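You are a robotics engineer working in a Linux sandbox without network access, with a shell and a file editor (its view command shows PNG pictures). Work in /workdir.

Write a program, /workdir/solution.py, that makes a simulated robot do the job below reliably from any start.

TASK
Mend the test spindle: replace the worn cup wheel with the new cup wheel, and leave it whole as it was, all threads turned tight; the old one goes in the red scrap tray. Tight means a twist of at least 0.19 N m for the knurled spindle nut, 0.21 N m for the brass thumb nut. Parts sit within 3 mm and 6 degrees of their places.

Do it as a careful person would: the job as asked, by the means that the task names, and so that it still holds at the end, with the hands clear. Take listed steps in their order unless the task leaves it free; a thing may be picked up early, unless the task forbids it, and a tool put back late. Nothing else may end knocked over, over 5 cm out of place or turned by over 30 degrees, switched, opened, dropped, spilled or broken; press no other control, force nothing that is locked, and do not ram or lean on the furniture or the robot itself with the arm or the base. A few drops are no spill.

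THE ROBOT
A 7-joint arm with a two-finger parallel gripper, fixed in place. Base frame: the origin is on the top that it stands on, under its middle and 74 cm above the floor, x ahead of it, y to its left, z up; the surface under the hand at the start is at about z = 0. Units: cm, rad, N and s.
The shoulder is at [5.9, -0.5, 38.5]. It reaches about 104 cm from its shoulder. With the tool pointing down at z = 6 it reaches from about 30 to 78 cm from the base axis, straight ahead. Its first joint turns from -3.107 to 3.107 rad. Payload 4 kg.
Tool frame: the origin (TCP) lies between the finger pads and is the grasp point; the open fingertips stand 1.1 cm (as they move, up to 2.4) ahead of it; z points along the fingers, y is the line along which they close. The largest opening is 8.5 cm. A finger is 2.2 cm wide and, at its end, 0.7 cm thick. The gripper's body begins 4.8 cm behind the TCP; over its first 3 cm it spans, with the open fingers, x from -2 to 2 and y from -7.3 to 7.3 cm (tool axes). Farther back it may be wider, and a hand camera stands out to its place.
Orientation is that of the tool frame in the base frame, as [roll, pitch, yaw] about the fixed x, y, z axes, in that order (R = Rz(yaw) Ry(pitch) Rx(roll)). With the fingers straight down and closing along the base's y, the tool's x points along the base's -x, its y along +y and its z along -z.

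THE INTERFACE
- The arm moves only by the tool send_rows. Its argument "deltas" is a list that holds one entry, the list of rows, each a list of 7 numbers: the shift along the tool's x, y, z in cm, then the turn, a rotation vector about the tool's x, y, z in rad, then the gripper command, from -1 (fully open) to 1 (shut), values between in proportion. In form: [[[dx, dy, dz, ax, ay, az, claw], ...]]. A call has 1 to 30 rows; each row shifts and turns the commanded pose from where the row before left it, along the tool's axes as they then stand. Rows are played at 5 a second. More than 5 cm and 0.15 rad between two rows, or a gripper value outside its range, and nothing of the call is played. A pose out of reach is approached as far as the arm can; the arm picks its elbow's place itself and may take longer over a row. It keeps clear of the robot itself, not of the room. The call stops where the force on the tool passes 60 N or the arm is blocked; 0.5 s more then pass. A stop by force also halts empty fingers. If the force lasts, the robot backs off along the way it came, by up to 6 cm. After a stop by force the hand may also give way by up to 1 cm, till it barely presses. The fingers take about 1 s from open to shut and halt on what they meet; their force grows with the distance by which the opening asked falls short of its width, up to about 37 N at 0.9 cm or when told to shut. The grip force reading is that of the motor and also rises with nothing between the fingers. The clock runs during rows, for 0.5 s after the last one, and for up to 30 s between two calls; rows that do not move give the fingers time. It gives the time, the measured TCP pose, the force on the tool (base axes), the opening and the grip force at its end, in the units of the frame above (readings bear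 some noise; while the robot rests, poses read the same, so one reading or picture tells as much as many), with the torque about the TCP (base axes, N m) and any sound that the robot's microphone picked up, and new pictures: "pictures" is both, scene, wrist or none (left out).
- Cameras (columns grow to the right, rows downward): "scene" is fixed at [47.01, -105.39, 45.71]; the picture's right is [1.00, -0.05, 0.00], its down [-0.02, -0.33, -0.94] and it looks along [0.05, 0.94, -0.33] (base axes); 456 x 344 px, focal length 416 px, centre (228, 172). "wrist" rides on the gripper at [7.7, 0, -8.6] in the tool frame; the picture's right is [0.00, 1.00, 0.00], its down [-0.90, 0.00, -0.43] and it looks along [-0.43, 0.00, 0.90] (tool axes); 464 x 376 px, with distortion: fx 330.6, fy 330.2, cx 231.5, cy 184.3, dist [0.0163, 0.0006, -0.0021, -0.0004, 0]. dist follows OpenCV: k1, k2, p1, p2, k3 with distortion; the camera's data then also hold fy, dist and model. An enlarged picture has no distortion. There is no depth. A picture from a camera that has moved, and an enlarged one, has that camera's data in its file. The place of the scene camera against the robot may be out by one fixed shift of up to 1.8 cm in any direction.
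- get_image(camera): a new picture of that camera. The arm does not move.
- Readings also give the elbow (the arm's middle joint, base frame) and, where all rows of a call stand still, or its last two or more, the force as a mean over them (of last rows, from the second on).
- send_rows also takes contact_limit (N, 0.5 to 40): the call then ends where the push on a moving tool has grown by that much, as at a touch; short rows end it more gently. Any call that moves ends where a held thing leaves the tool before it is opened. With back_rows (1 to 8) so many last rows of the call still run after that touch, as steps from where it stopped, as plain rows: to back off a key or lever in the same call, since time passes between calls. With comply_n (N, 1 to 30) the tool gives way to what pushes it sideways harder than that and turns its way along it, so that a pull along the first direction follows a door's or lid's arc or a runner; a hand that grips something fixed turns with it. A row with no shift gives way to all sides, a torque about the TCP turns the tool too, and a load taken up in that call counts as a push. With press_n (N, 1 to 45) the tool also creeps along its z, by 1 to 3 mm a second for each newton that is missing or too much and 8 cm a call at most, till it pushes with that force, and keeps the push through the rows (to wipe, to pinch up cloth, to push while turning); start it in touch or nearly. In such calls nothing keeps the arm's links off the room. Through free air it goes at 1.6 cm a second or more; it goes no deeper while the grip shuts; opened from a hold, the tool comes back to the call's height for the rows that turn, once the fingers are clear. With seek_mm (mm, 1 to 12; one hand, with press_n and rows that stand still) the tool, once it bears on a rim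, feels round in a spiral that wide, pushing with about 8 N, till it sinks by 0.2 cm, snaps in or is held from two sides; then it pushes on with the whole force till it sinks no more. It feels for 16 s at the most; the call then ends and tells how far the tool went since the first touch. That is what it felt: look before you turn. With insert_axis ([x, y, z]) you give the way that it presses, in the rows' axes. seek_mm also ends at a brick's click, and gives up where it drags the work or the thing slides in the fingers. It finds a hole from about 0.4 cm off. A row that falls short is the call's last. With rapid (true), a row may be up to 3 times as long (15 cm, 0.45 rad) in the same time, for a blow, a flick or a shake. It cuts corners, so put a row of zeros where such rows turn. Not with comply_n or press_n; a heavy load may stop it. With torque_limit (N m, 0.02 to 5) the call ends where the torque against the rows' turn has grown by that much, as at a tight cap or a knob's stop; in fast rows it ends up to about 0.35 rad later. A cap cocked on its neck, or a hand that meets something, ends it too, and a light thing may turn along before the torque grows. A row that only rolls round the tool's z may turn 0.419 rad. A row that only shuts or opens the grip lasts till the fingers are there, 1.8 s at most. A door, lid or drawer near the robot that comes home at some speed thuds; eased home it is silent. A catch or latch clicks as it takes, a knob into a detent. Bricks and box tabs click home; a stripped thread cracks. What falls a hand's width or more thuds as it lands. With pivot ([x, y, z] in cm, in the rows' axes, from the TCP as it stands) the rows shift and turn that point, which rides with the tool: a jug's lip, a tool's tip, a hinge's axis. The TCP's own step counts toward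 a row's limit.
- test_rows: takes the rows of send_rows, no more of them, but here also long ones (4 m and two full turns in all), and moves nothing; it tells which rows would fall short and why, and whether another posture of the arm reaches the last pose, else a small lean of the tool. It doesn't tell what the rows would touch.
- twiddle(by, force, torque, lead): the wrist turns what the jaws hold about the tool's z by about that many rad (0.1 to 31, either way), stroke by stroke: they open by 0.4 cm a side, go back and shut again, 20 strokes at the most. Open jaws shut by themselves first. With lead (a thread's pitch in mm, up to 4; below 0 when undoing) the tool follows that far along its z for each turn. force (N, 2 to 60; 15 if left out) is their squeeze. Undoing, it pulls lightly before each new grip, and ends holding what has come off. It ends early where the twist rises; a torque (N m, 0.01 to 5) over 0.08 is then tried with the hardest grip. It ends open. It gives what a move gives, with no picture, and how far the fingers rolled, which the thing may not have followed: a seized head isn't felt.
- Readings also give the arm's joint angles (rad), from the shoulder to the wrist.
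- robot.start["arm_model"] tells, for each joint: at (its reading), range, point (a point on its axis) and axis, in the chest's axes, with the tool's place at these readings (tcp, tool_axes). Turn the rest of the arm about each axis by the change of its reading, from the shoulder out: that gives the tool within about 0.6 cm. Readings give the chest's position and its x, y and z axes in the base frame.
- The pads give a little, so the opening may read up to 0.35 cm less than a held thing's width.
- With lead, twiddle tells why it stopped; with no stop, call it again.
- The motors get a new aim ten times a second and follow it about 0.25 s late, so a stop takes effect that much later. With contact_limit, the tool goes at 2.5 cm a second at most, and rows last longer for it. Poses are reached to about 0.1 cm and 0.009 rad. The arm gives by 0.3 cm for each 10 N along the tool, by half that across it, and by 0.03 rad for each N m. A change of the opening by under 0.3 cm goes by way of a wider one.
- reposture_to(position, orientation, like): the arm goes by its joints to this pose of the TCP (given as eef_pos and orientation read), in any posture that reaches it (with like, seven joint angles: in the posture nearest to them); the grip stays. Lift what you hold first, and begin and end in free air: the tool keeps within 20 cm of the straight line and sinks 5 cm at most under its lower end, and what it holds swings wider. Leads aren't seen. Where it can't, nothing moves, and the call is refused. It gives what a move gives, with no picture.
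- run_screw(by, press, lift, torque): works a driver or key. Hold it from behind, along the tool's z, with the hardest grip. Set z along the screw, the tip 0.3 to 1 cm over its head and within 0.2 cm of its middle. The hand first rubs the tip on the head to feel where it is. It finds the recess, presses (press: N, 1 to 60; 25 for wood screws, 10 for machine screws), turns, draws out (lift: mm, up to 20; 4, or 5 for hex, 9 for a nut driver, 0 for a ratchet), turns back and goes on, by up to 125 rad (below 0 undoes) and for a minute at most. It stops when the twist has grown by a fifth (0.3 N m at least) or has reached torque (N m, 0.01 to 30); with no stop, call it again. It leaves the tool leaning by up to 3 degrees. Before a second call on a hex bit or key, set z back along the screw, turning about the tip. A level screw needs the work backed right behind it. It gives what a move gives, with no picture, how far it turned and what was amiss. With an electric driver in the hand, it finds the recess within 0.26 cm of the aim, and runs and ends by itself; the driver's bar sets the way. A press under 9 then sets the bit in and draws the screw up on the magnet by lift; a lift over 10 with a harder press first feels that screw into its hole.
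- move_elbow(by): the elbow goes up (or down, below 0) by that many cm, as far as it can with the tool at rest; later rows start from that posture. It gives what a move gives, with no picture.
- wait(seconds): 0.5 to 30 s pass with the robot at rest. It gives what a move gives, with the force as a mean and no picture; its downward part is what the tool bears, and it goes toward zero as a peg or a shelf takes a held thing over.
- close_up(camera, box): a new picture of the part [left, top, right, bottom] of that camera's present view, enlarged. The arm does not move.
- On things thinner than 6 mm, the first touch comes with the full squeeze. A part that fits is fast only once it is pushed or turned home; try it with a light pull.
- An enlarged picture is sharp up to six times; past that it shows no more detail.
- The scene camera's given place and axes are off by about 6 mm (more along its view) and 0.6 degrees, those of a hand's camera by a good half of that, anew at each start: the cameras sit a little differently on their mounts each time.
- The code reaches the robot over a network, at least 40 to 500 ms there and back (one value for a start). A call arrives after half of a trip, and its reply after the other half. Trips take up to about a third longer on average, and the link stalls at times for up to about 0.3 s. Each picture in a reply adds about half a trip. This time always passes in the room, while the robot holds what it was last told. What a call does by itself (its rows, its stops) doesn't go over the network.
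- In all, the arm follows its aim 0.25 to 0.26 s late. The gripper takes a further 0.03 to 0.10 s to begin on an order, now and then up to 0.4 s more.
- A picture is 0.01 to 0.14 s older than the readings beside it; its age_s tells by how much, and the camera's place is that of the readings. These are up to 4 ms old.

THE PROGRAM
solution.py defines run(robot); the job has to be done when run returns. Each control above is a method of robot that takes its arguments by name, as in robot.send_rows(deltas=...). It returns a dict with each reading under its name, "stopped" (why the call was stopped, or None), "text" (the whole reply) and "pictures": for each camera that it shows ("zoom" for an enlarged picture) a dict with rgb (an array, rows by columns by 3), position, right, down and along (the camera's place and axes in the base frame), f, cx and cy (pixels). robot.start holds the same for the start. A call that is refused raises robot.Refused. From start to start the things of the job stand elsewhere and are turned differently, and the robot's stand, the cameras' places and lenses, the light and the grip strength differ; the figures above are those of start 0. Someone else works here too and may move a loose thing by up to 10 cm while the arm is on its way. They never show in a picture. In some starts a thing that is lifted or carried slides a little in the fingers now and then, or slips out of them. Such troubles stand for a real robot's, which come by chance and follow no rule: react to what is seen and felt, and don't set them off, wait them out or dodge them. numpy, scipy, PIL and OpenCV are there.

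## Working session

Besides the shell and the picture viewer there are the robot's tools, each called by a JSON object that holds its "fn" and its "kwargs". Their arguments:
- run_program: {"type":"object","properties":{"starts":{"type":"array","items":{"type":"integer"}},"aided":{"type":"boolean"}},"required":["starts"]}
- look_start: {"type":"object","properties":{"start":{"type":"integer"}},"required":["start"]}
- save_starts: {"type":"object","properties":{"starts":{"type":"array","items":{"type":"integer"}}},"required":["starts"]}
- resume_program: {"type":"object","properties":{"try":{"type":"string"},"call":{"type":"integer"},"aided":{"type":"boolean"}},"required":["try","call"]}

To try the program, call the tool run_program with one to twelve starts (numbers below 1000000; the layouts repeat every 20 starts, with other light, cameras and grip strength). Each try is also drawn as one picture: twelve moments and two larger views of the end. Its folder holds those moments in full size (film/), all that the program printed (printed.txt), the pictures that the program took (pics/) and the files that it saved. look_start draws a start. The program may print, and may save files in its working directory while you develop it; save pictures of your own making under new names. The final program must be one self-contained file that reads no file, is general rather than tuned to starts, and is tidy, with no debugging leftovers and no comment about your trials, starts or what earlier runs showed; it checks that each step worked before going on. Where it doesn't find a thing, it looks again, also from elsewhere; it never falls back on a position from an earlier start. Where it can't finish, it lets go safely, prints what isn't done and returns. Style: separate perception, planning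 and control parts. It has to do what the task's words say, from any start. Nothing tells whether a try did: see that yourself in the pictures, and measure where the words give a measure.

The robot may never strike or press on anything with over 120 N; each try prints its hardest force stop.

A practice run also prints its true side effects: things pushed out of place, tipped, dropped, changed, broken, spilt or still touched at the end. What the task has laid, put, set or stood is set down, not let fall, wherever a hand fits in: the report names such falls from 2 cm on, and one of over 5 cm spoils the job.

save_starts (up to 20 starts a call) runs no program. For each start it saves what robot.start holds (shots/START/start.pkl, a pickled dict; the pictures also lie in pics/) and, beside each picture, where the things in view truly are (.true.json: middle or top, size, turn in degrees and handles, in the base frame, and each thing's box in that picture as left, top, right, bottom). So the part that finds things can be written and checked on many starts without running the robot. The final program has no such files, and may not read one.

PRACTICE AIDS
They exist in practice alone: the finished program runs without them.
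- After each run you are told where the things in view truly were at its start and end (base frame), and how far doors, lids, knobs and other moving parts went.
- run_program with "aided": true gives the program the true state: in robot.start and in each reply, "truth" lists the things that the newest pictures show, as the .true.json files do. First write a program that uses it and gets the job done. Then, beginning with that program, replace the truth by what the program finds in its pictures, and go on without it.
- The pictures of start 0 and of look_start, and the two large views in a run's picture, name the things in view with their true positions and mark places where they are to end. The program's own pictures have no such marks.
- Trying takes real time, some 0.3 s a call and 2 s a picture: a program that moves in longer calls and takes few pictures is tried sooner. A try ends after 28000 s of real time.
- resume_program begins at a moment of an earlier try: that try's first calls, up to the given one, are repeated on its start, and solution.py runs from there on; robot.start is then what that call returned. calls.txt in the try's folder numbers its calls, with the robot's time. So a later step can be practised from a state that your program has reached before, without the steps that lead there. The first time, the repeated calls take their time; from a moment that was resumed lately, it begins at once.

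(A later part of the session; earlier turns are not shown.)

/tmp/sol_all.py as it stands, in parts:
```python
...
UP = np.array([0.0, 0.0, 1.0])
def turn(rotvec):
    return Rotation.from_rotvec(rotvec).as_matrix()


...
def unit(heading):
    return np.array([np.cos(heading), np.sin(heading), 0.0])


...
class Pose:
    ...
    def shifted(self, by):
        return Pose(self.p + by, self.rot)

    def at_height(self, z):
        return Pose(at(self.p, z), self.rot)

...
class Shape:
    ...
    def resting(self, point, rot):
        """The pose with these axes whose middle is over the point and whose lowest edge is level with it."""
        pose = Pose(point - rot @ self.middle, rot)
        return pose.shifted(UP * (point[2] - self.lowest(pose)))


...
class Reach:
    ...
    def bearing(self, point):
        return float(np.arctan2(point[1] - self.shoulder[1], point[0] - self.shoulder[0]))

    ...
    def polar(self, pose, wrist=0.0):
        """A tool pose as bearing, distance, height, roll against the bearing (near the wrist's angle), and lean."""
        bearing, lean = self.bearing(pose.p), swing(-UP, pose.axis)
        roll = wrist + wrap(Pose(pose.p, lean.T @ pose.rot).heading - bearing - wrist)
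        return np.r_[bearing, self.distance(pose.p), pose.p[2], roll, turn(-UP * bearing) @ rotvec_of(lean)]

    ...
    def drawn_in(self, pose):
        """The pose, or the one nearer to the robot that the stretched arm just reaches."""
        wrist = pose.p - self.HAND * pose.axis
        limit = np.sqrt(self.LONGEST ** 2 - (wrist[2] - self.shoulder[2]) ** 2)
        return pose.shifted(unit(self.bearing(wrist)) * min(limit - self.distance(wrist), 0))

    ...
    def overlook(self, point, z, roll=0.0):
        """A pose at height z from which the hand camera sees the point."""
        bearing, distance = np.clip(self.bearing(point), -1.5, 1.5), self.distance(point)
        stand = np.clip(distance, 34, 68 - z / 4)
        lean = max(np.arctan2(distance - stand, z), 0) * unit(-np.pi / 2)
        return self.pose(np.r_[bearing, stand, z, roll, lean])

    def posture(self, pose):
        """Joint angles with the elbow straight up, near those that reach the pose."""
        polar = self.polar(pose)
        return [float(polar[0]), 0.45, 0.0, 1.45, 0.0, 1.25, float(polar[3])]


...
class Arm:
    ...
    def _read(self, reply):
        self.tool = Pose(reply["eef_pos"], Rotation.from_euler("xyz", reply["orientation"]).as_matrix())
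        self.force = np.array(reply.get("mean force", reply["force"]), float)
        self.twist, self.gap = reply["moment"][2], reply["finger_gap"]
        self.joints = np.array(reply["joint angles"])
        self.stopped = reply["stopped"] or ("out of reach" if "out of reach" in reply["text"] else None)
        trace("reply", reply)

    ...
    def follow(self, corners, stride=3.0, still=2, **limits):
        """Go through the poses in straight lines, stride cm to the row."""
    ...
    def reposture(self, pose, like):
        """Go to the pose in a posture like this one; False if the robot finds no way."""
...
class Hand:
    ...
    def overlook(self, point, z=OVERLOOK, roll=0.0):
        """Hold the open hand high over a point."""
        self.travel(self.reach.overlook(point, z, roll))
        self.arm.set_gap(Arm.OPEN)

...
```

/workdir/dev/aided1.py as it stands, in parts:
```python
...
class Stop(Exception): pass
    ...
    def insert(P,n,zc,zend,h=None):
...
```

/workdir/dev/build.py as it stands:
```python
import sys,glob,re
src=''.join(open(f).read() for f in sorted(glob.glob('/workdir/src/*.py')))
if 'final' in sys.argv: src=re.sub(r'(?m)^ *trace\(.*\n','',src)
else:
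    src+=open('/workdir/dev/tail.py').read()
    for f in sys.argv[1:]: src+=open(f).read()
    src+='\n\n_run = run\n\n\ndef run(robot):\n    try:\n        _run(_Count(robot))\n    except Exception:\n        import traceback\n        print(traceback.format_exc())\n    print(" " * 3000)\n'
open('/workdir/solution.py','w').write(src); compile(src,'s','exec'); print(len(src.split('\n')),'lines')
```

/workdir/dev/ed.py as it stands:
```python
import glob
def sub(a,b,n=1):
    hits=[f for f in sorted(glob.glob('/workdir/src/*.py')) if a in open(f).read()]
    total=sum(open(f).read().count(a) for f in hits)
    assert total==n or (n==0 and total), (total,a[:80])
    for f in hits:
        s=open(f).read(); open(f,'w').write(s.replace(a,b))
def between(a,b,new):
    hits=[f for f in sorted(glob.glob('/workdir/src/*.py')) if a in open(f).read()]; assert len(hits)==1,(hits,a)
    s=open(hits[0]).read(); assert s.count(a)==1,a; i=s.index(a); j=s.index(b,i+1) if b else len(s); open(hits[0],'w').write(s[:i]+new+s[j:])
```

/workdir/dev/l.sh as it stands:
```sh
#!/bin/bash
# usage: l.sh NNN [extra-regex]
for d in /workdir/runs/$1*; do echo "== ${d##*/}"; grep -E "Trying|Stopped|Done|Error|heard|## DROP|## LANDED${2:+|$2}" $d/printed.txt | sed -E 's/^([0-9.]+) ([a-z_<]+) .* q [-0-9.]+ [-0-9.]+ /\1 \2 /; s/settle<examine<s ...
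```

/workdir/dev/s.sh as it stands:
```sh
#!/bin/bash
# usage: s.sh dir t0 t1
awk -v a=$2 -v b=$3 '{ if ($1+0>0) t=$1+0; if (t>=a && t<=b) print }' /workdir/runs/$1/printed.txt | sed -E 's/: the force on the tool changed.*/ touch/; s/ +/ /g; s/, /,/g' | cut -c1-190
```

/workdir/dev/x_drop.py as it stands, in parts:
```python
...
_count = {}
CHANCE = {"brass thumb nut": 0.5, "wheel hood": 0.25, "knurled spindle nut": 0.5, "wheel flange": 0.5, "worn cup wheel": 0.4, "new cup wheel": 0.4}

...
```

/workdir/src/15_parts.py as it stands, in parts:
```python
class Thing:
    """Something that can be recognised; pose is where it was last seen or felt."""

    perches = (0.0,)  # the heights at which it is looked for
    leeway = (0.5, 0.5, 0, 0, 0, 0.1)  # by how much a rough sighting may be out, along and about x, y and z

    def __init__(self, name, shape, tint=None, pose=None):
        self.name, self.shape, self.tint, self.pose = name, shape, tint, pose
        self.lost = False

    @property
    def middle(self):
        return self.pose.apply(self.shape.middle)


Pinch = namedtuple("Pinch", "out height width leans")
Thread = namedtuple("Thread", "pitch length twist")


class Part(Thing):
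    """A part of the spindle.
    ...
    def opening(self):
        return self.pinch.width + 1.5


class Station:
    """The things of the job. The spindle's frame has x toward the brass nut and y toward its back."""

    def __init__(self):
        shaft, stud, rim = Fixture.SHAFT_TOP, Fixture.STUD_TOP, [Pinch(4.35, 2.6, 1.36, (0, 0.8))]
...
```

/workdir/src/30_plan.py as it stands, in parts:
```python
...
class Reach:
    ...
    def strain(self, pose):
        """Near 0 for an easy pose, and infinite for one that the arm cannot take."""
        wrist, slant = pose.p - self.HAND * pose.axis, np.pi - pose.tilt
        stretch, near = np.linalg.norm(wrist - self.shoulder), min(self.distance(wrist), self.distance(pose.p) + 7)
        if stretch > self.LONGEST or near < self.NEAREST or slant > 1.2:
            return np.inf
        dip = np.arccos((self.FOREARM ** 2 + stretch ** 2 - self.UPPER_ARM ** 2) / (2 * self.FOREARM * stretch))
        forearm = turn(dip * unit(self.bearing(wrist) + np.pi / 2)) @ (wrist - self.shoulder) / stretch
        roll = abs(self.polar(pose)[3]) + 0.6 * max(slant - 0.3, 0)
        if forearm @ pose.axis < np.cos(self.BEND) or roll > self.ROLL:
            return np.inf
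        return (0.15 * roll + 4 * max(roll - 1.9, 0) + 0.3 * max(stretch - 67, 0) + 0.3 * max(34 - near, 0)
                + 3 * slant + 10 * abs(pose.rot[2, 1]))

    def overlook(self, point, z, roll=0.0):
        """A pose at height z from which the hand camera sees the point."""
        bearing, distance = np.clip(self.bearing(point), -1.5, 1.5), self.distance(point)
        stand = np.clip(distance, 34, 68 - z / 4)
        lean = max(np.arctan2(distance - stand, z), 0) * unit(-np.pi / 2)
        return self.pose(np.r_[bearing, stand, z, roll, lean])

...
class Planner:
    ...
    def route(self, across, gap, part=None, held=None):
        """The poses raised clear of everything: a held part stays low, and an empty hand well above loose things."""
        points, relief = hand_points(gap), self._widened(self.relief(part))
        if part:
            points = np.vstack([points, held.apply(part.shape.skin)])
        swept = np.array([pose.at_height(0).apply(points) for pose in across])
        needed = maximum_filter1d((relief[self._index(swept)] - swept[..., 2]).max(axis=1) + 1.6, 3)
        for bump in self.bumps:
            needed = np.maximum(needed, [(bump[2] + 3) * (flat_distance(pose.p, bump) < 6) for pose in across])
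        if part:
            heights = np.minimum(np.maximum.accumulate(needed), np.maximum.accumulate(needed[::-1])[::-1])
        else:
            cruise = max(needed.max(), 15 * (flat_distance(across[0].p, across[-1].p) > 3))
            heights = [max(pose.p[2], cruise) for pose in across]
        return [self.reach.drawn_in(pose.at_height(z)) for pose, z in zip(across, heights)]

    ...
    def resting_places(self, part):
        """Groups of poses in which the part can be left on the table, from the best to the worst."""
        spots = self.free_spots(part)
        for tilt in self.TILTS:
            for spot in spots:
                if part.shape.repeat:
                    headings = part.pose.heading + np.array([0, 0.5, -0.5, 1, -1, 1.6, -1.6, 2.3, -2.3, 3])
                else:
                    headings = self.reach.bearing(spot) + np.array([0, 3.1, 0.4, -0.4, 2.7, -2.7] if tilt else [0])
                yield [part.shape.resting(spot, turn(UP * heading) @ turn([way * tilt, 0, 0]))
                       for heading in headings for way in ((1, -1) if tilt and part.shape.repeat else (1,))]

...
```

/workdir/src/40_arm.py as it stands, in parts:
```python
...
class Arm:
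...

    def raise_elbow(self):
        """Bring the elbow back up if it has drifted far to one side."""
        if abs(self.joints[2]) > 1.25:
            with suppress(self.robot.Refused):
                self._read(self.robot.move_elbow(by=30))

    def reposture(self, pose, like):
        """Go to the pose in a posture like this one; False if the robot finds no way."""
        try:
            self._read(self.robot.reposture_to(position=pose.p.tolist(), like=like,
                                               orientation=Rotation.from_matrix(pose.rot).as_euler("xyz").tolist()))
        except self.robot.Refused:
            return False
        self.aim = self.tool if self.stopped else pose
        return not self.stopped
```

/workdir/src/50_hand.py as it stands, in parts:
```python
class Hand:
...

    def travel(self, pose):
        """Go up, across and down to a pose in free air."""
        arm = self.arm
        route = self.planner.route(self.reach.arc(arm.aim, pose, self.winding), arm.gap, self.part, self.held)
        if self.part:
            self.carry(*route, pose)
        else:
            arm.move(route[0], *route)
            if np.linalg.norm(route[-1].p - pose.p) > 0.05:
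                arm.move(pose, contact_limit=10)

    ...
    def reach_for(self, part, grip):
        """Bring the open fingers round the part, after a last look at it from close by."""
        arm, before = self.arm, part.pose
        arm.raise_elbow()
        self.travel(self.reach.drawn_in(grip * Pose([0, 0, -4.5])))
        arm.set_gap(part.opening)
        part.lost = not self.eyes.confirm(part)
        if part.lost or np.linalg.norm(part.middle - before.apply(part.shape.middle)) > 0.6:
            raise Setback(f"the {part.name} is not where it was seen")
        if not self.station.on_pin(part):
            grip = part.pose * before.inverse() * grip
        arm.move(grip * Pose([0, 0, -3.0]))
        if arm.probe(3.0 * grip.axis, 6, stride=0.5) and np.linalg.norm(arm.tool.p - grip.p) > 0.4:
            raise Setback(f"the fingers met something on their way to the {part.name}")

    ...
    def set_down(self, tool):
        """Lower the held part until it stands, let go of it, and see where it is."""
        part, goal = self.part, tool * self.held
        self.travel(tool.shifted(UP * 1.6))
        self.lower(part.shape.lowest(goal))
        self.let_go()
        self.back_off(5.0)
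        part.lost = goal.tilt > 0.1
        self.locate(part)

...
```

{"fn": "run_program", "kwargs": {"starts": [0,2,3,5,8,9,12,14], "aided": true}}

```text
start 0: the program ran to its end; ended at 410 s after 169 calls; force stops 0; side effects: none; picture: runs/024_start0/film.png
truly, at the start (base frame, cm): new cup wheel middle [37.1, 10.9, 2.0], turned -85.0 degrees; wheel flange middle [46.0, -13.4, 8.5], turned -45.0 degrees; wheel hood middle [47.1, -12.3, 10.5], turned -45.0 degrees; knurled spindle nut middle [46.0, -13.4, 10.9], turned -45.0 degrees; brass thumb nut middle [51.8, -19.2, 13.9], turned -45.0 degrees; worn cup wheel middle [46.0, -13.4, 8.0], turned -45.0 degrees; scrap top [72.5, -37.8, 0.4], turned -45.0 degrees; spindle leaflet middle [60.5, 15.7, 13.3], turned -45.0 degrees
truly, at the end (base frame, cm): new cup wheel middle [37.1, 10.9, 2.0], turned -85.0 degrees; wheel flange middle [46.0, -13.3, 8.5], turned -45.0 degrees; wheel hood middle [47.1, -12.4, 10.4], turned -45.0 degrees; knurled spindle nut middle [46.0, -13.4, 10.9], turned -45.0 degrees; brass thumb nut middle [58.9, -26.6, 0.9], turned 177.0 degrees; worn cup wheel middle [46.0, -13.3, 8.0], turned -45.0 degrees; scrap top [72.5, -37.8, 0.4], turned -45.0 degrees; spindle leaflet middle [60.5, 15.7, 13.3], turned -45.0 degrees; welded test plate middle [49.6, -46.6, 0.7], turned -41.0 degrees; red scrap tray middle [72.5, -37.8, 1.5], turned -45.0 degrees

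start 2: the program ran to its end; ended at 927 s after 345 calls; force stops 0; side effects: none; picture: runs/024_start2/film.png
truly, at the start (base frame, cm): new cup wheel middle [75.2, 31.2, 2.0], turned -159.0 degrees; wheel flange middle [48.0, 26.9, 8.5], turned 180.0 degrees; wheel hood middle [48.0, 25.4, 10.5], turned 180.0 degrees; knurled spindle nut middle [48.0, 26.9, 10.9], turned 180.0 degrees; brass thumb nut middle [39.8, 26.9, 13.9], turned 180.0 degrees; worn cup wheel middle [48.0, 26.9, 8.0], turned 180.0 degrees; scrap top [12.0, 25.4, 0.4], turned 180.0 degrees; welded test plate middle [22.0, 47.9, 0.7], turned -176.0 degrees; red scrap tray middle [12.0, 25.4, 1.5], turned 180.0 degrees
truly, at the end (base frame, cm): new cup wheel middle [75.2, 31.2, 2.0], turned -159.0 degrees; wheel flange middle [48.0, 26.9, 8.5], turned 180.0 degrees; wheel hood middle [48.7, 44.0, 4.5], turned -63.0 degrees; knurled spindle nut middle [48.0, 26.9, 10.9], turned 180.0 degrees; brass thumb nut middle [29.5, 30.0, 0.9], turned 62.0 degrees; worn cup wheel middle [48.0, 26.9, 8.0], turned 180.0 degrees; scrap top [12.0, 25.4, 0.4], turned 180.0 degrees; welded test plate middle [22.0, 47.9, 0.7], turned -176.0 degrees

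start 3: the program ran to its end; ended at 479 s after 194 calls; force stops 0; side effects: none; picture: runs/024_start3/film.png
truly, at the start (base frame, cm): new cup wheel middle [78.1, -17.9, 2.0], turned 69.0 degrees; wheel hood middle [48.0, -24.6, 10.5], turned 180.0 degrees; knurled spindle nut middle [48.0, -23.1, 10.9], turned 180.0 degrees; brass thumb nut middle [39.8, -23.1, 13.9], turned 180.0 degrees; worn cup wheel middle [48.0, -23.1, 8.0], turned 180.0 degrees; scrap top [12.0, -24.6, 0.4], turned 180.0 degrees; spindle leaflet middle [37.1, -56.1, 13.3], turned 176.0 degrees
truly, at the end (base frame, cm): new cup wheel middle [78.1, -17.9, 2.0], turned 69.0 degrees; wheel hood middle [48.0, -24.5, 10.4], turned 180.0 degrees; knurled spindle nut middle [48.0, -23.1, 10.9], turned 180.0 degrees; brass thumb nut middle [43.0, -10.0, 0.9], turned -154.0 degrees; worn cup wheel middle [48.0, -23.1, 8.0], turned -180.0 degrees; scrap top [12.0, -24.6, 0.4], turned 180.0 degrees; spindle leaflet middle [37.1, -56.1, 13.3], turned 176.0 degrees; welded test plate middle [22.0, -2.1, 0.7], turned -176.0 degrees; red scrap tray middle [12.0, -24.6, 1.5], turned 180.0 degrees

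start 5: the program ran to its end; ended at 589 s after 231 calls; force stops 0; side effects: none; picture: runs/024_start5/film.png
truly, at the start (base frame, cm): new cup wheel middle [73.4, -34.2, 2.0], turned 53.0 degrees; wheel hood middle [53.0, -24.6, 10.5], turned 180.0 degrees; brass thumb nut middle [44.8, -23.1, 13.9], turned 180.0 degrees; worn cup wheel middle [53.0, -23.1, 8.0], turned 180.0 degrees; scrap top [17.0, -24.6, 0.4], turned 180.0 degrees; spindle leaflet middle [42.9, -58.1, 13.3], turned 172.0 degrees; red scrap tray middle [17.0, -24.6, 1.5], turned 180.0 degrees
truly, at the end (base frame, cm): new cup wheel middle [73.4, -34.2, 2.0], turned 53.0 degrees; wheel flange middle [53.0, -23.1, 8.5], turned 180.0 degrees; wheel hood middle [53.0, -24.5, 10.4], turned -180.0 degrees; brass thumb nut middle [34.5, -25.5, 0.9], turned 17.0 degrees; worn cup wheel middle [53.0, -23.1, 8.0], turned 180.0 degrees; scrap top [17.0, -24.6, 0.4], turned 180.0 degrees; spindle leaflet middle [42.9, -58.1, 13.3], turned 172.0 degrees; welded test plate middle [27.0, -2.1, 0.7], turned -176.0 degrees; red scrap tray middle [17.0, -24.6, 1.5], turned 180.0 degrees

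start 8: the program ran to its end; ended at 554 s after 235 calls; force stops 0; side effects: none; picture: runs/024_start8/film.png
truly, at the start (base frame, cm): new cup wheel middle [20.6, 28.9, 2.0], turned 58.0 degrees; wheel hood middle [40.0, -5.2, 10.5], turned -45.0 degrees; brass thumb nut middle [44.8, -12.1, 13.9], turned -45.0 degrees; worn cup wheel middle [39.0, -6.3, 8.0], turned -45.0 degrees; scrap top [65.5, -30.7, 0.4], turned -45.0 degrees; spindle leaflet middle [69.7, 14.4, 13.3], turned -49.0 degrees
truly, at the end (base frame, cm): new cup wheel middle [20.6, 28.9, 2.0], turned 58.0 degrees; wheel hood middle [39.9, -5.4, 10.4], turned -45.0 degrees; knurled spindle nut middle [39.0, -6.3, 10.9], turned -45.0 degrees; brass thumb nut middle [52.0, -19.5, 0.9], turned -175.0 degrees; worn cup wheel middle [38.9, -6.3, 8.0], turned -45.0 degrees; scrap top [65.5, -30.7, 0.4], turned -45.0 degrees; spindle leaflet middle [69.7, 14.4, 13.3], turned -49.0 degrees; welded test plate middle [42.5, -39.5, 0.7], turned -41.0 degrees; red scrap tray middle [65.5, -30.7, 1.5], turned -45.0 degrees

start 9: the program ran to its end; ended at 450 s after 172 calls; force stops 0; side effects: none; picture: runs/024_start9/film.png
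truly, at the start (base frame, cm): new cup wheel middle [71.3, -18.1, 2.0], turned -100.0 degrees; wheel flange middle [48.0, -23.1, 8.5], turned 180.0 degrees; wheel hood middle [48.0, -24.6, 10.5], turned 180.0 degrees; knurled spindle nut middle [48.0, -23.1, 10.9], turned 180.0 degrees; brass thumb nut middle [39.8, -23.1, 13.9], turned 180.0 degrees; worn cup wheel middle [48.0, -23.1, 8.0], turned 180.0 degrees; scrap top [12.0, -24.6, 0.4], turned 180.0 degrees; welded test plate middle [22.0, -2.1, 0.7], turned -176.0 degrees
truly, at the end (base frame, cm): new cup wheel middle [71.3, -18.1, 2.0], turned -100.0 degrees; wheel flange middle [48.0, -23.1, 8.5], turned 180.0 degrees; wheel hood middle [48.1, -24.5, 10.4], turned -180.0 degrees; knurled spindle nut middle [48.0, -23.1, 10.9], turned 180.0 degrees; brass thumb nut middle [42.9, -10.0, 0.9], turned -153.0 degrees; worn cup wheel middle [48.0, -23.1, 8.0], turned 180.0 degrees; scrap top [12.0, -24.6, 0.4], turned 180.0 degrees; spindle leaflet middle [47.5, -55.9, 13.3], turned -173.0 degrees; welded test plate middle [22.0, -2.1, 0.7], turned -176.0 degrees; red scrap tray middle [12.0, -24.6, 1.5], turned 180.0 degrees

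start 12: the program ran to its end; ended at 485 s after 194 calls; force stops 0; side effects: none; picture: runs/024_start12/film.png
truly, at the start (base frame, cm): new cup wheel middle [19.8, 24.9, 2.0], turned 101.0 degrees; wheel flange middle [42.0, 23.1, 8.5], turned 0.0 degrees; wheel hood middle [42.0, 24.6, 10.5], turned 0.0 degrees; knurled spindle nut middle [42.0, 23.1, 10.9], turned 0.0 degrees; brass thumb nut middle [50.2, 23.1, 13.9], turned 0.0 degrees; worn cup wheel middle [42.0, 23.1, 8.0], turned 0.0 degrees; scrap top [78.0, 24.6, 0.4], turned 0.0 degrees
truly, at the end (base frame, cm): new cup wheel middle [19.8, 24.9, 2.0], turned 101.0 degrees; wheel flange middle [42.0, 23.1, 8.5], turned 0.0 degrees; wheel hood middle [42.0, 24.4, 10.4], turned 0.0 degrees; brass thumb nut middle [60.5, 23.0, 0.9], turned -129.0 degrees; worn cup wheel middle [42.0, 23.1, 8.0], turned 0.0 degrees; scrap top [78.0, 24.6, 0.4], turned 0.0 degrees; spindle leaflet middle [36.3, 56.8, 13.3], turned 3.0 degrees; welded test plate middle [68.0, 2.1, 0.7], turned 4.0 degrees; red scrap tray middle [78.0, 24.6, 1.5], turned 0.0 degrees

start 14: the program ran to its end; ended at 508 s after 193 calls; force stops 0; side effects: none; picture: runs/024_start14/film.png
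truly, at the start (base frame, cm): new cup wheel middle [36.4, -5.5, 2.0], turned -43.0 degrees; wheel flange middle [48.7, 10.7, 8.5], turned 45.0 degrees; wheel hood middle [47.6, 11.8, 10.5], turned 45.0 degrees; knurled spindle nut middle [48.7, 10.7, 10.9], turned 45.0 degrees; brass thumb nut middle [54.5, 16.5, 13.9], turned 45.0 degrees; worn cup wheel middle [48.7, 10.7, 8.0], turned 45.0 degrees; scrap top [73.1, 37.2, 0.4], turned 45.0 degrees
truly, at the end (base frame, cm): new cup wheel middle [36.4, -5.5, 2.0], turned -43.0 degrees; wheel flange middle [48.7, 10.7, 8.5], turned 45.0 degrees; wheel hood middle [47.7, 11.6, 10.4], turned 45.0 degrees; knurled spindle nut middle [48.7, 10.7, 10.9], turned 45.0 degrees; brass thumb nut middle [62.0, 23.5, 0.9], turned -51.0 degrees; worn cup wheel middle [48.7, 10.7, 8.0], turned 45.0 degrees; scrap top [73.1, 37.2, 0.4], turned 45.0 degrees; spindle leaflet middle [32.7, 27.3, 13.3], turned 37.0 degrees; welded test plate middle [82.0, 14.2, 0.7], turned 49.0 degrees; red scrap tray middle [73.1, 37.2, 1.5], turned 45.0 degrees
```

```bash
cd /workdir; bash dev/l.sh 024 | grep -v heard | awk '/LANDED unseen|NO, off/{n++; if(n>2) next} /DROP|==/{n=0} {print}'
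```

```text
== 024_start0
## DROP wheel hood local [ 0. -3.7 10.7] call 111
Trying again: the wheel hood slipped out of the fingers.
## LANDED 3 wheel hood [-0.5 -4.1 10.3] tilt 1 err [ 1.1 1. -0. ] 0
Done
== 024_start12
## DROP wheel hood local [ 0. -7.6 6. ] call 113
Trying again: the wheel hood slipped out of the fingers.
## LANDED 3 wheel hood [ -0.2 -23. 4.3] tilt 153 err [-0. -1.3 0.7] 153
## LANDED 4 wheel hood [ 2.4 -18.4 4.5] tilt 90 err [0.1 0.1 1.6] 89
Done
== 024_start14
## DROP wheel hood local [-0. -4.8 10.7] call 111
Trying again: the wheel hood slipped out of the fingers.
## LANDED 3 wheel hood [ 0.9 -21.5 4.3] tilt 153 err [ 0.8 -1.1 0.8] 153
## LANDED 4 wheel hood [-15.3 -19. 4.5] tilt 90 err [ 0.1 -0.3 1.7] 90
Done
== 024_start2
## DROP wheel hood local [ 0.1 -5.2 10.7] call 117
Trying again: the wheel hood slipped out of the fingers.
## LANDED 3 wheel hood [ 0.1 -21.1 4.3] tilt 153 err [-0.1 1.4 0.8] 153
## LANDED 4 wheel hood [ -0. -17.6 4.5] tilt 90 err [-0.1 0.1 1.7] 90
## LANDED 5 wheel hood [ -0.6 -17. 4.5] tilt 90 err [ 0.1 -0.2 1.7] 90
## LANDED 6 wheel hood [ -0.6 -17. 4.5] tilt 90 err [ 0.2 -0.2 1.7] 90
## LANDED 7 wheel hood [ -0.2 -17.9 4.5] tilt 90 err [-0.1 0.1 1.7] 90
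## LANDED 8 wheel hood [ -0. -17.7 4.5] tilt 90 err [-0.1 0.1 1.7] 90
Trying again: a move ended early (out of reach).
Trying again: a move ended early (out of reach).
Trying again: a move ended early (out of reach).
Trying again: a move ended early (out of reach).
Trying again: a move ended early (out of reach).
Trying again: a move ended early (out of reach).
Trying again: a move ended early (out of reach).
Trying again: a move ended early (out of reach).
Trying again: a move ended early (out of reach).
Trying again: a move ended early (out of reach).
Stopped: it went amiss too often.
== 024_start3
## DROP wheel hood local [ 0.1 -5.6 10.7] call 111
Trying again: the wheel hood slipped out of the fingers.
## LANDED 3 wheel hood [ 0.6 -29.9 5.2] tilt 128 err [-0.1 1. -1.2] 127
## LANDED 4 wheel hood [-13.1 -21.6 4.6] tilt 90 err [-0.1 0. -1.5] 90
Done
== 024_start5
## DROP wheel hood local [ 0. -6.9 9.7] call 112
Trying again: the wheel hood slipped out of the fingers.
## LANDED 3 wheel hood [ -0. -30.4 5.2] tilt 128 err [-0. 1. -1.2] 126
Trying again: a move ended early (stopped in row 11 touch
Trying again: the wheel hood is not where it was seen.
## LANDED 4 wheel hood [-10.7 -16.1 5.2] tilt 128 err [-0. 1. -1.2] 128
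## LANDED 5 wheel hood [-11.9 -18.3 4.6] tilt 90 err [-0. 0. -1.5] 90
Done
== 024_start8
## DROP wheel hood local [ 0.2 -2.1 10.7] call 113
Trying again: the wheel hood slipped out of the fingers.
## LANDED 3 wheel hood [ -0.4 -30.1 5.2] tilt 128 err [-0.6 -0.8 -1.2] 127
Trying again: a move ended early (stopped in row 9 touch
Trying again: the wheel hood is not where it was seen.
## LANDED 4 wheel hood [ 8.9 -20.3 5.2] tilt 128 err [-0.2 -1. -1.2] 127
## LANDED 5 wheel hood [ 11.2 -20.6 4.6] tilt 90 err [-0. 0. -1.5] 90
Done
== 024_start9
## DROP wheel hood local [-0.1 -4.5 10.6] call 110
Trying again: the wheel hood slipped out of the fingers.
## LANDED 3 wheel hood [ 0.1 -5.3 10.2] tilt 0 err [ 0. -1.5 -0.1] 0
Done
```

```bash
cd /workdir && show(){ n=$(grep -n "$2" runs/$1/printed.txt | sed -n "${5:-1}p" | cut -d: -f1); sed -n "$((n-$3)),$((n+$4))p" runs/$1/printed.txt | sed -E 's/: the force on the tool changed.*/ touch/; s/ +/ /g; s/, /,/g' | cut -c1-${6:-170}; echo; }; declare -f show > dev/show.sh; show 024_start2 "LANDED 4" 0 13; show 024_start2 "out of reach)" 3 4 1 420; show 024_start5 "ended early" 6 4;  show 024_start8 "ended early" 5 3
```

```text
## LANDED 4 wheel hood [ -0. -17.6 4.5] tilt 90 err [-0.1 0.1 1.7] 90
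## step fit the wheel hood
390.1 move<travel<reach_for [37.1,43.74,14.92] [2.929,-0.936,0.861] F [-0.22,-0.14,0.05] M 0.02 gap 8.48 q 0.935 -0.976
393.6 move<travel<reach_for [37.07,43.73,8.89] [2.913,-0.934,0.873] F [0.05,-0.12,-0.18] M 0.0 gap 8.48 q 0.862 -1.019
395.6 set_gap<reach_for<pick<fetch [37.06,43.74,8.9] [2.915,-0.934,0.871] F [-0.03,0.02,0.03] M -0.02 gap 2.02 q 0.862 -1.019
 #157 confirm confirm<reach_for<pick<fetch<fit wheel hood 0.89 [43.92 41.27 5.96] tilt 87.8 head -50.6
397.3 move<reach_for<pick [37.84,44.23,7.61] [2.906,-0.965,0.883] F [0.33,-0.08,-0.26] M -0.02 gap 2.02 q 0.853 -1.028
399.2 probe<reach_for<pick [39.93,45.71,5.93] [2.908,-0.965,0.883] F [-0.3,0.1,0.3] M 0.03 gap 2.02 q 0.86 -1.042
400.9 set_gap<close_on<pick<fetch [39.92,45.71,5.92] [2.911,-0.965,0.881] F [-0.14,0.44,-0.05] M 0.05 gap 0.44 q 0.86 -1.044
 #161 confirm confirm<see_grip<take_hold<pick<fetch<fit wheel hood 0.89 [43.75 41.34 6.03] tilt 87.8 head -51.4
402.8 probe<pick<fetch [39.97,45.74,6.9] [2.906,-0.962,0.885] F [-0.3,-0.1,-3.6] M -0.01 gap 0.44 q 0.867 -1.031
405.3 move<carry<_drop_carry [41.27,45.67,8.84] [-3.121,-0.892,0.677] F [0.21,0.17,-3.31] M 0.0 gap 0.44 q 0.82 -1.056
408.9 probe<lower<set_down [41.2,45.71,7.46] [-3.126,-0.896,0.681] F [0.5,-0.9,-1.3] M -0.04 gap 0.44 q 0.806 -1.056 stopped in row 14 touch
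410.2 probe<lower<set_down [41.14,45.67,7.49] [-3.124,-0.896,0.681] F [0.0,0.8,-2.4] M 0.01 gap 0.44 q 0.805 -1.054 stopped in row 3 touch

712.6 move<travel<overlook [47.02,42.46,35.94] [-3.141,-0.075,0.799] F [-0.07,-0.19,0.3] M -0.02 gap 8.47 q 1.189 -2.662
716.7 move<travel<overlook [47.9,43.63,27.12] [3.138,-0.002,2.108] F [-0.23,0.1,-0.31] M -0.05 gap 8.47 q 0.885 -1.44
721.8 move<travel<overlook [47.76,43.57,26.92] [3.14,-0.002,0.231] F [-0.6,0.2,0.0] M 0.0 gap 8.47 q 1.852 -3.056 out of reach,approached as far as the arm can: row 17 (row 17: joint 7 at its end (1 is at the shoulder); short by 0.2 cm and 0.07 rad)
Trying again: a move ended early (out of reach).
723.3 back_off<free_hand [47.66,43.42,28.66] [3.14,-0.002,0.232] F [0.5,0.5,-0.5] M -0.01 gap 8.47 q 2.021 -3.065 out of reach,approached as far as the arm can: row 2 (row 2: joint 6,7 at its end (1 is at the shoulder); short by 0.7 cm and 0.0 rad)
725.8 move<travel<overlook [47.06,42.22,36.1] [-3.14,-0.084,0.805] F [0.31,0.09,0.24] M 0.02 gap 8.47 q 1.765 -2.47
734.6 move<travel<overlook [46.98,42.32,36.07] [-3.14,-0.084,0.805] F [-0.14,-0.14,-0.16] M 0.0 gap 8.47 q 1.735 -2.478
738.8 move<travel<overlook [47.95,43.67,27.04] [3.142,-0.002,2.107] F [0.21,0.29,-0.45] M 0.0 gap 8.47 q 1.45 -1.248

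324.2 probe<reach_for<pick [47.14,11.86,8.02] [-3.131,0.272,1.611] F [0.8,-0.1,-0.2] M -0.02 gap 2.03 q -0.646 0.295
326.0 set_gap<close_on<pick<take_off [47.12,11.82,8.0] [-3.124,0.272,1.611] F [-0.76,-0.22,0.45] M -0.07 gap 0.52 q -0.648 0.304
 #132 confirm confirm<see_grip<take_hold<pick<take_off wheel hood 0.0 [52.95 12.31 7.3 ] tilt 129.6 head 1.8
327.7 probe<pick<take_off [47.14,11.88,9.08] [-3.131,0.267,1.602] F [0.2,-0.2,-2.7] M 0.01 gap 0.52 q -0.658 0.309
334.9 move<carry<_drop_carry [55.47,0.79,6.63] [-3.127,0.899,1.602] F [0.9,-0.2,-2.1] M -0.02 gap 0.39 q -0.351 0.374 stopped in row 11 touch
336.4 probe<carry<_drop_carry [55.5,0.83,8.11] [-3.128,0.897,1.602] F [0.9,0.5,-2.3] M -0.01 gap 0.39 q -0.356 0.387
Trying again: a move ended early (stopped in row 11 touch
340.0 move<carry<_drop_carry [55.48,-0.34,6.58] [-3.128,0.904,1.601] F [0.5,-0.2,-2.4] M 0.0 gap 0.39 q -0.33 0.374 stopped in row 6 touch
341.5 probe<carry<_drop_carry [55.49,-0.33,8.02] [-3.128,0.902,1.601] F [-0.9,0.1,-2.3] M 0.02 gap 0.39 q -0.333 0.387
345.1 move<carry<_drop_carry [56.39,-0.3,6.59] [-3.135,0.901,1.594] F [-1.0,-0.2,-2.3] M 0.04 gap 0.39 q -0.316 0.398 stopped in row 6 touch
346.6 probe<carry<_drop_carry [56.5,-0.25,8.06] [-3.135,0.902,1.593] F [-0.7,0.6,-3.4] M 0.01 gap 0.39 q -0.319 0.415

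309.4 set_gap<close_on<pick<take_off [18.53,-34.91,8.0] [-3.117,0.257,-2.309] F [0.31,-0.23,0.05] M -0.04 gap 0.5 q 0.429 -0.091
 #133 confirm confirm<see_grip<take_hold<pick<take_off wheel hood 0.0 [ 13.96 -31.25 7.06] tilt 128.2 head 137.3
310.8 probe<pick<take_off [18.64,-34.79,9.05] [-3.124,0.258,-2.311] F [-0.3,-1.6,-3.5] M 0.02 gap 0.5 q 0.452 -0.124
317.1 move<carry<_drop_carry [28.67,-38.8,6.35] [-3.137,0.908,-2.313] F [0.0,0.7,-2.5] M -0.04 gap 0.39 q 0.253 -0.304 stopped in row 9 touch
318.5 probe<carry<_drop_carry [28.64,-38.69,7.74] [-3.137,0.908,-2.313] F [-0.6,0.1,-3.4] M -0.01 gap 0.39 q 0.255 -0.309
Trying again: a move ended early (stopped in row 9 touch
323.9 move<carry<_drop_carry [34.55,-35.63,6.41] [-3.138,0.904,-1.813] F [0.7,0.6,-2.9] M -0.03 gap 0.39 q 0.215 -0.316 stopped in row 10 touch
325.3 probe<carry<_drop_carry [34.54,-35.63,7.85] [-3.14,0.904,-1.815] F [0.4,0.2,-2.6] M 0.0 gap 0.39 q 0.216 -0.321
329.9 move<carry<_drop_carry [37.43,-33.02,6.43] [-3.138,0.899,-1.811] F [0.1,-0.5,-1.8] M -0.02 gap 0.39 q 0.194 -0.335 stopped in row 7 touch
```

```bash
cd /workdir && grep -E " 71[0-9]\.[0-9] s" runs/024_start2/calls.txt; grep -E " q -?[0-9]" runs/024_start2/printed.txt | awk '$1>370 && $1<712' | grep "<overlook " | sed -E 's/^([0-9.]+) .*\] \[[^,]*, [^,]*, ([-0-9.]+)\] F.* q /\1 \2 /' | cut -c1-40 | tr '\n' ';'; cat > solution.py <<'E'
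def run(robot):
    s=robot.start
    print(s['joint angles'], s['elbow'], s['eef_pos'])
    for k in range(2):
        s=robot.move_elbow(by=30); print(s['joint angles'], s['elbow'], s['eef_pos'], s['orientation'], s['text'].split('\n')[-1][:200])
E
```

```text
267 712.6 s send_rows
268 712.8 s close_up
269 716.7 s send_rows
270 716.9 s get_image
419.6 0.805 -0.572 -0.237;431.8 0.805 -0.571 -0.237;435.8 2.098 -0.808 0.932;441.7 -0.499 -0.251 -1.41;491.0 0.798 -0.447 -0.183;503.3 0.799 -0.445 -0.185;507.3 2.099 -0.674 0.995;513.2 -0.497 -0.087 -1.342;563.6 0.804 -0.297 -0.117;574.7 0.804 -0.295 -0.119;578.8 2.122 -0.55 1.056;584.7 -0.482 0.051 -1.276;634.0 0.806 -0.597 -0.243;644.6 0.806 -0.597 -0.243;648.7 2.117 -0.801 0.941;654.5 -0.48 -0.248 -1.412;701.6 0.799 1.189 -2.66;
```

{"fn": "resume_program", "kwargs": {"try": "024_start2", "call": 267}}

```text
start 2: the program ran to its end; ended at 716 s after 2 calls; force stops 0; side effects: none; picture: runs/025_start2/film.png
truly, at the start (base frame, cm): new cup wheel middle [75.2, 31.2, 2.0], turned -159.0 degrees; wheel flange middle [48.0, 26.9, 8.5], turned 180.0 degrees; wheel hood middle [48.0, 25.4, 10.5], turned 180.0 degrees; knurled spindle nut middle [48.0, 26.9, 10.9], turned 180.0 degrees; brass thumb nut middle [39.8, 26.9, 13.9], turned 180.0 degrees; worn cup wheel middle [48.0, 26.9, 8.0], turned 180.0 degrees; scrap top [12.0, 25.4, 0.4], turned 180.0 degrees; welded test plate middle [22.0, 47.9, 0.7], turned -176.0 degrees; red scrap tray middle [12.0, 25.4, 1.5], turned 180.0 degrees
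truly, at the end (base frame, cm): new cup wheel middle [75.2, 31.2, 2.0], turned -159.0 degrees; wheel flange middle [48.0, 26.9, 8.5], turned 180.0 degrees; wheel hood middle [48.7, 44.0, 4.5], turned -63.0 degrees; knurled spindle nut middle [48.0, 26.9, 10.9], turned 180.0 degrees; brass thumb nut middle [29.5, 30.0, 0.9], turned 62.0 degrees; worn cup wheel middle [48.0, 26.9, 8.0], turned 180.0 degrees; scrap top [12.0, 25.4, 0.4], turned 180.0 degrees; welded test plate middle [22.0, 47.9, 0.7], turned -176.0 degrees
[1.295, 0.852, 1.189, 1.101, 2.334, -1.55, -2.662] [15.53, 30.52, 65.99] [47.0, 42.47, 35.95]
[1.002, 0.667, 0.412, 1.089, 2.876, -1.356, -2.976] [20.63, 21.84, 71.52] [47.0, 42.46, 35.99] [3.14, -0.077, 0.799] chest axes: [[1.0, 0.0, 0.0], [0.0, 1.0, 0.0], [0.0, 0.0, 1.0]]
[1.004, 0.668, 0.414, 1.089, 2.876, -1.356, -2.976] [20.63, 21.84, 71.52] [46.99, 42.46, 35.96] [-3.142, -0.077, 0.799] chest axes: [[1.0, 0.0, 0.0], [0.0, 1.0, 0.0], [0.0, 0.0, 1.0]]
```

```bash
cd /workdir && cat runs/025*/printed.txt; bash dev/s.sh 024_start2 655 703 | cut -c1-130
```

```text
[1.295, 0.852, 1.189, 1.101, 2.334, -1.55, -2.662] [15.53, 30.52, 65.99] [47.0, 42.47, 35.95]
[1.002, 0.667, 0.412, 1.089, 2.876, -1.356, -2.976] [20.63, 21.84, 71.52] [47.0, 42.46, 35.99] [3.14, -0.077, 0.799] chest axes: [[1.0, 0.0, 0.0], [0.0, 1.0, 0.0], [0.0, 0.0, 1.0]]
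[1.004, 0.668, 0.414, 1.089, 2.876, -1.356, -2.976] [20.63, 21.84, 71.52] [46.99, 42.46, 35.96] [-3.142, -0.077, 0.799] chest axes: [[1.0, 0.0, 0.0], [0.0, 1.0, 0.0], [0.0, 0.0, 1.0]]
672.1 move<travel<reach_for [37.06,45.6,15.05] [2.924,-0.934,0.707] F [-0.1,-0.05,0.31] M 0.03 gap 8.53 q 1.232 -1.813
675.7 move<travel<reach_for [36.95,45.56,8.77] [2.923,-0.932,0.707] F [-0.23,0.34,0.27] M 0.02 gap 8.53 q 1.162 -1.855
677.6 set_gap<reach_for<pick<fetch [36.94,45.57,8.77] [2.925,-0.932,0.707] F [0.12,0.13,0.05] M -0.02 gap 2.09 q 1.162 -1.855
 #253 confirm confirm<reach_for<pick<fetch<fit wheel hood 0.9 [43.47 42.01 5.97] tilt 88.1 head -59.2
679.4 move<reach_for<pick [37.84,45.97,7.66] [2.901,-0.962,0.74] F [0.23,-0.24,-0.01] M 0.01 gap 2.09 q 1.168 -1.855
681.5 probe<reach_for<pick [40.19,46.97,5.99] [2.901,-0.962,0.738] F [0.0,-0.2,0.0] M 0.0 gap 2.09 q 1.169 -1.866
683.0 set_gap<close_on<pick<fetch [40.14,47.06,5.98] [2.911,-0.96,0.733] F [-0.03,0.26,0.0] M 0.03 gap 0.44 q 1.169 -1.864
 #257 confirm confirm<see_grip<take_hold<pick<fetch<fit wheel hood 0.9 [43.3 42.13 6.05] tilt 88.1 head -60.2
684.8 probe<pick<fetch [40.13,47.05,7.02] [2.914,-0.957,0.728] F [-0.8,1.4,-3.1] M -0.03 gap 0.44 q 1.175 -1.85
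687.3 move<carry<_drop_carry [41.46,46.81,8.89] [-3.107,-0.895,0.513] F [-0.26,-0.24,-3.2] M -0.02 gap 0.44 q 1.182 -1.833
690.9 probe<lower<set_down [41.47,46.85,7.5] [-3.11,-0.897,0.515] F [0.1,-0.1,-1.9] M 0.01 gap 0.44 q 1.166 -1.836 stopped in row 
692.3 probe<lower<set_down [41.46,46.87,7.48] [-3.114,-0.899,0.517] F [0.0,0.8,-2.5] M 0.03 gap 0.44 q 1.164 -1.834 stopped in row
693.6 set_gap<let_go<set_down<park [41.47,46.9,7.52] [-3.114,-0.89,0.516] F [0.13,-0.06,-0.26] M -0.01 gap 2.08 q 1.162 -1.833
696.7 back_off<set_down<park [38.19,44.86,10.64] [-3.114,-0.89,0.518] F [0.16,0.07,-0.06] M -0.01 gap 2.08 q 1.187 -1.815
701.6 move<travel<overlook [47.09,42.39,35.95] [-3.142,-0.075,0.799] F [-0.19,0.11,0.83] M 0.01 gap 2.08 q 1.189 -2.66
```

```bash
cd /workdir && cat > solution.py <<'E'
def run(robot):
    s=robot.start
    try:
        s=robot.reposture_to(position=s['eef_pos'],orientation=s['orientation'],like=[0.8,0.45,0,1.45,0,1.25,0]); print(s['joint angles'], s['elbow'], s['eef_pos'], s['orientation'], s['clock'], s['text'].split('\n')[-1][:300])
    except robot.Refused as e: print('refused',e)
E
```

```text
(no output)
```

{"fn": "resume_program", "kwargs": {"try": "024_start2", "call": 267}}

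```text
start 2: the program ran to its end; ended at 724 s after 1 calls; force stops 0; side effects: none; picture: runs/026_start2/film.png
truly, at the start (base frame, cm): new cup wheel middle [75.2, 31.2, 2.0], turned -159.0 degrees; wheel flange middle [48.0, 26.9, 8.5], turned 180.0 degrees; wheel hood middle [48.0, 25.4, 10.5], turned 180.0 degrees; knurled spindle nut middle [48.0, 26.9, 10.9], turned 180.0 degrees; brass thumb nut middle [39.8, 26.9, 13.9], turned 180.0 degrees; worn cup wheel middle [48.0, 26.9, 8.0], turned 180.0 degrees; scrap top [12.0, 25.4, 0.4], turned 180.0 degrees; welded test plate middle [22.0, 47.9, 0.7], turned -176.0 degrees; red scrap tray middle [12.0, 25.4, 1.5], turned 180.0 degrees
truly, at the end (base frame, cm): new cup wheel middle [75.2, 31.2, 2.0], turned -159.0 degrees; wheel flange middle [48.0, 26.9, 8.5], turned 180.0 degrees; wheel hood middle [48.7, 44.0, 4.5], turned -63.0 degrees; knurled spindle nut middle [48.0, 26.9, 10.9], turned 180.0 degrees; brass thumb nut middle [29.5, 30.0, 0.9], turned 62.0 degrees; worn cup wheel middle [48.0, 26.9, 8.0], turned 180.0 degrees; scrap top [12.0, 25.4, 0.4], turned 180.0 degrees; welded test plate middle [22.0, 47.9, 0.7], turned -176.0 degrees
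[0.836, 0.654, 0.072, 1.077, -0.047, 1.335, 0.028] [23.83, 18.74, 71.72] [47.01, 42.45, 35.94] [3.142, -0.075, 0.799] 723.8 chest axes: [[1.0, 0.0, 0.0], [0.0, 1.0, 0.0], [0.0, 0.0, 1.0]]
```

```bash
cd /workdir && cat runs/026*/printed.txt
```

```text
[0.836, 0.654, 0.072, 1.077, -0.047, 1.335, 0.028] [23.83, 18.74, 71.72] [47.01, 42.45, 35.94] [3.142, -0.075, 0.799] 723.8 chest axes: [[1.0, 0.0, 0.0], [0.0, 1.0, 0.0], [0.0, 0.0, 1.0]]
```

```bash
cd /workdir && cat > /tmp/e.py <<'E'
import sys; sys.path.insert(0,'/workdir/dev')
from ed import *
sub('''        arm, before = self.arm, part.pose
        arm.raise_elbow()
''','''        arm, before = self.arm, part.pose
''')
between('''    def raise_elbow(self):''','''    def reposture(''','''    @property
    def contorted(self):
        """Has the elbow drifted far to one side, or the wrist flipped over?"""
        return abs(self.joints[2]) > 1.3 or self.joints[5] < 0

    def raise_elbow(self):
        with suppress(self.robot.Refused):
            self._read(self.robot.move_elbow(by=30))

''')
sub('''        arm.raise_elbow()
        arm.roll(''','''        if arm.contorted:
            arm.raise_elbow()
        arm.roll(''')
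sub('''    def travel(self, pose):
        """Go up, across and down to a pose in free air."""
        arm = self.arm
''','''    def straighten(self):
        """Go high up, and take the usual posture there."""
        arm, pose = self.arm, self.reach.overlook(self.arm.aim.p, self.OVERLOOK)
        arm.follow([self.reach.drawn_in(arm.aim.at_height(self.OVERLOOK))])
        if arm.tool.p[2] > 24:
            arm.reposture(pose, self.reach.posture(pose))
        else:
            arm.raise_elbow()

    def travel(self, pose):
        """Go up, across and down to a pose in free air."""
        arm = self.arm
        if arm.contorted and not self.part:
            self.straighten()
''')
between('''        forearm = turn(dip''','''    def overlook(self, point, z, roll''','''        hinge = unit(self.bearing(wrist) + np.pi / 2)
        forearm = turn(dip * hinge) @ (wrist - self.shoulder) / stretch
        roll = abs(self.polar(pose)[3]) + 0.6 * max(slant - 0.3, 0)
        if forearm @ pose.axis < np.cos(self.BEND) or roll > self.ROLL:
            return np.inf
        return (0.15 * roll + 4 * max(roll - 1.9, 0) + 0.3 * max(stretch - 67, 0) + 0.3 * max(34 - near, 0)
                + 3 * slant + 10 * abs(pose.rot[2, 1]) + 20 * max(0.3 - np.cross(forearm, pose.axis) @ hinge, 0))

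''')
between('''                if part.shape.repeat:
                    headings = part.pose.heading''','''                yield [part.shape.resting(spot''','''                if part.shape.repeat and not tilt:
                    headings = part.pose.heading + np.array([0, 0.5, -0.5, 1, -1, 1.6, -1.6, 2.3, -2.3, 3])
                else:
                    headings = self.reach.bearing(spot) + np.array([0, 3.1, 0.4, -0.4, 2.7, -2.7] if tilt else [0])
''')
sub('''        return self.pinch.width + 1.5
''','''        return self.pinch.width + 1.5

    @property
    def headroom(self):
        """How high it is carried over other things; held by a thin wall, it may droop."""
        return 1.6 if self.pinch.width > 1 else 4.0
''')
sub("swept[..., 2]).max(axis=1) + 1.6, 3)","swept[..., 2]).max(axis=1), 3)\n        needed += part.headroom if part else 1.6")
sub("self.travel(tool.shifted(UP * 1.6))","self.travel(tool.shifted(UP * part.headroom))")
E
python /tmp/e.py; sed -i 's/"wheel hood": 0.25/"wheel hood": 0.12/' dev/x_drop.py; python dev/build.py dev/x_drop.py
```

```text
1825 lines
```

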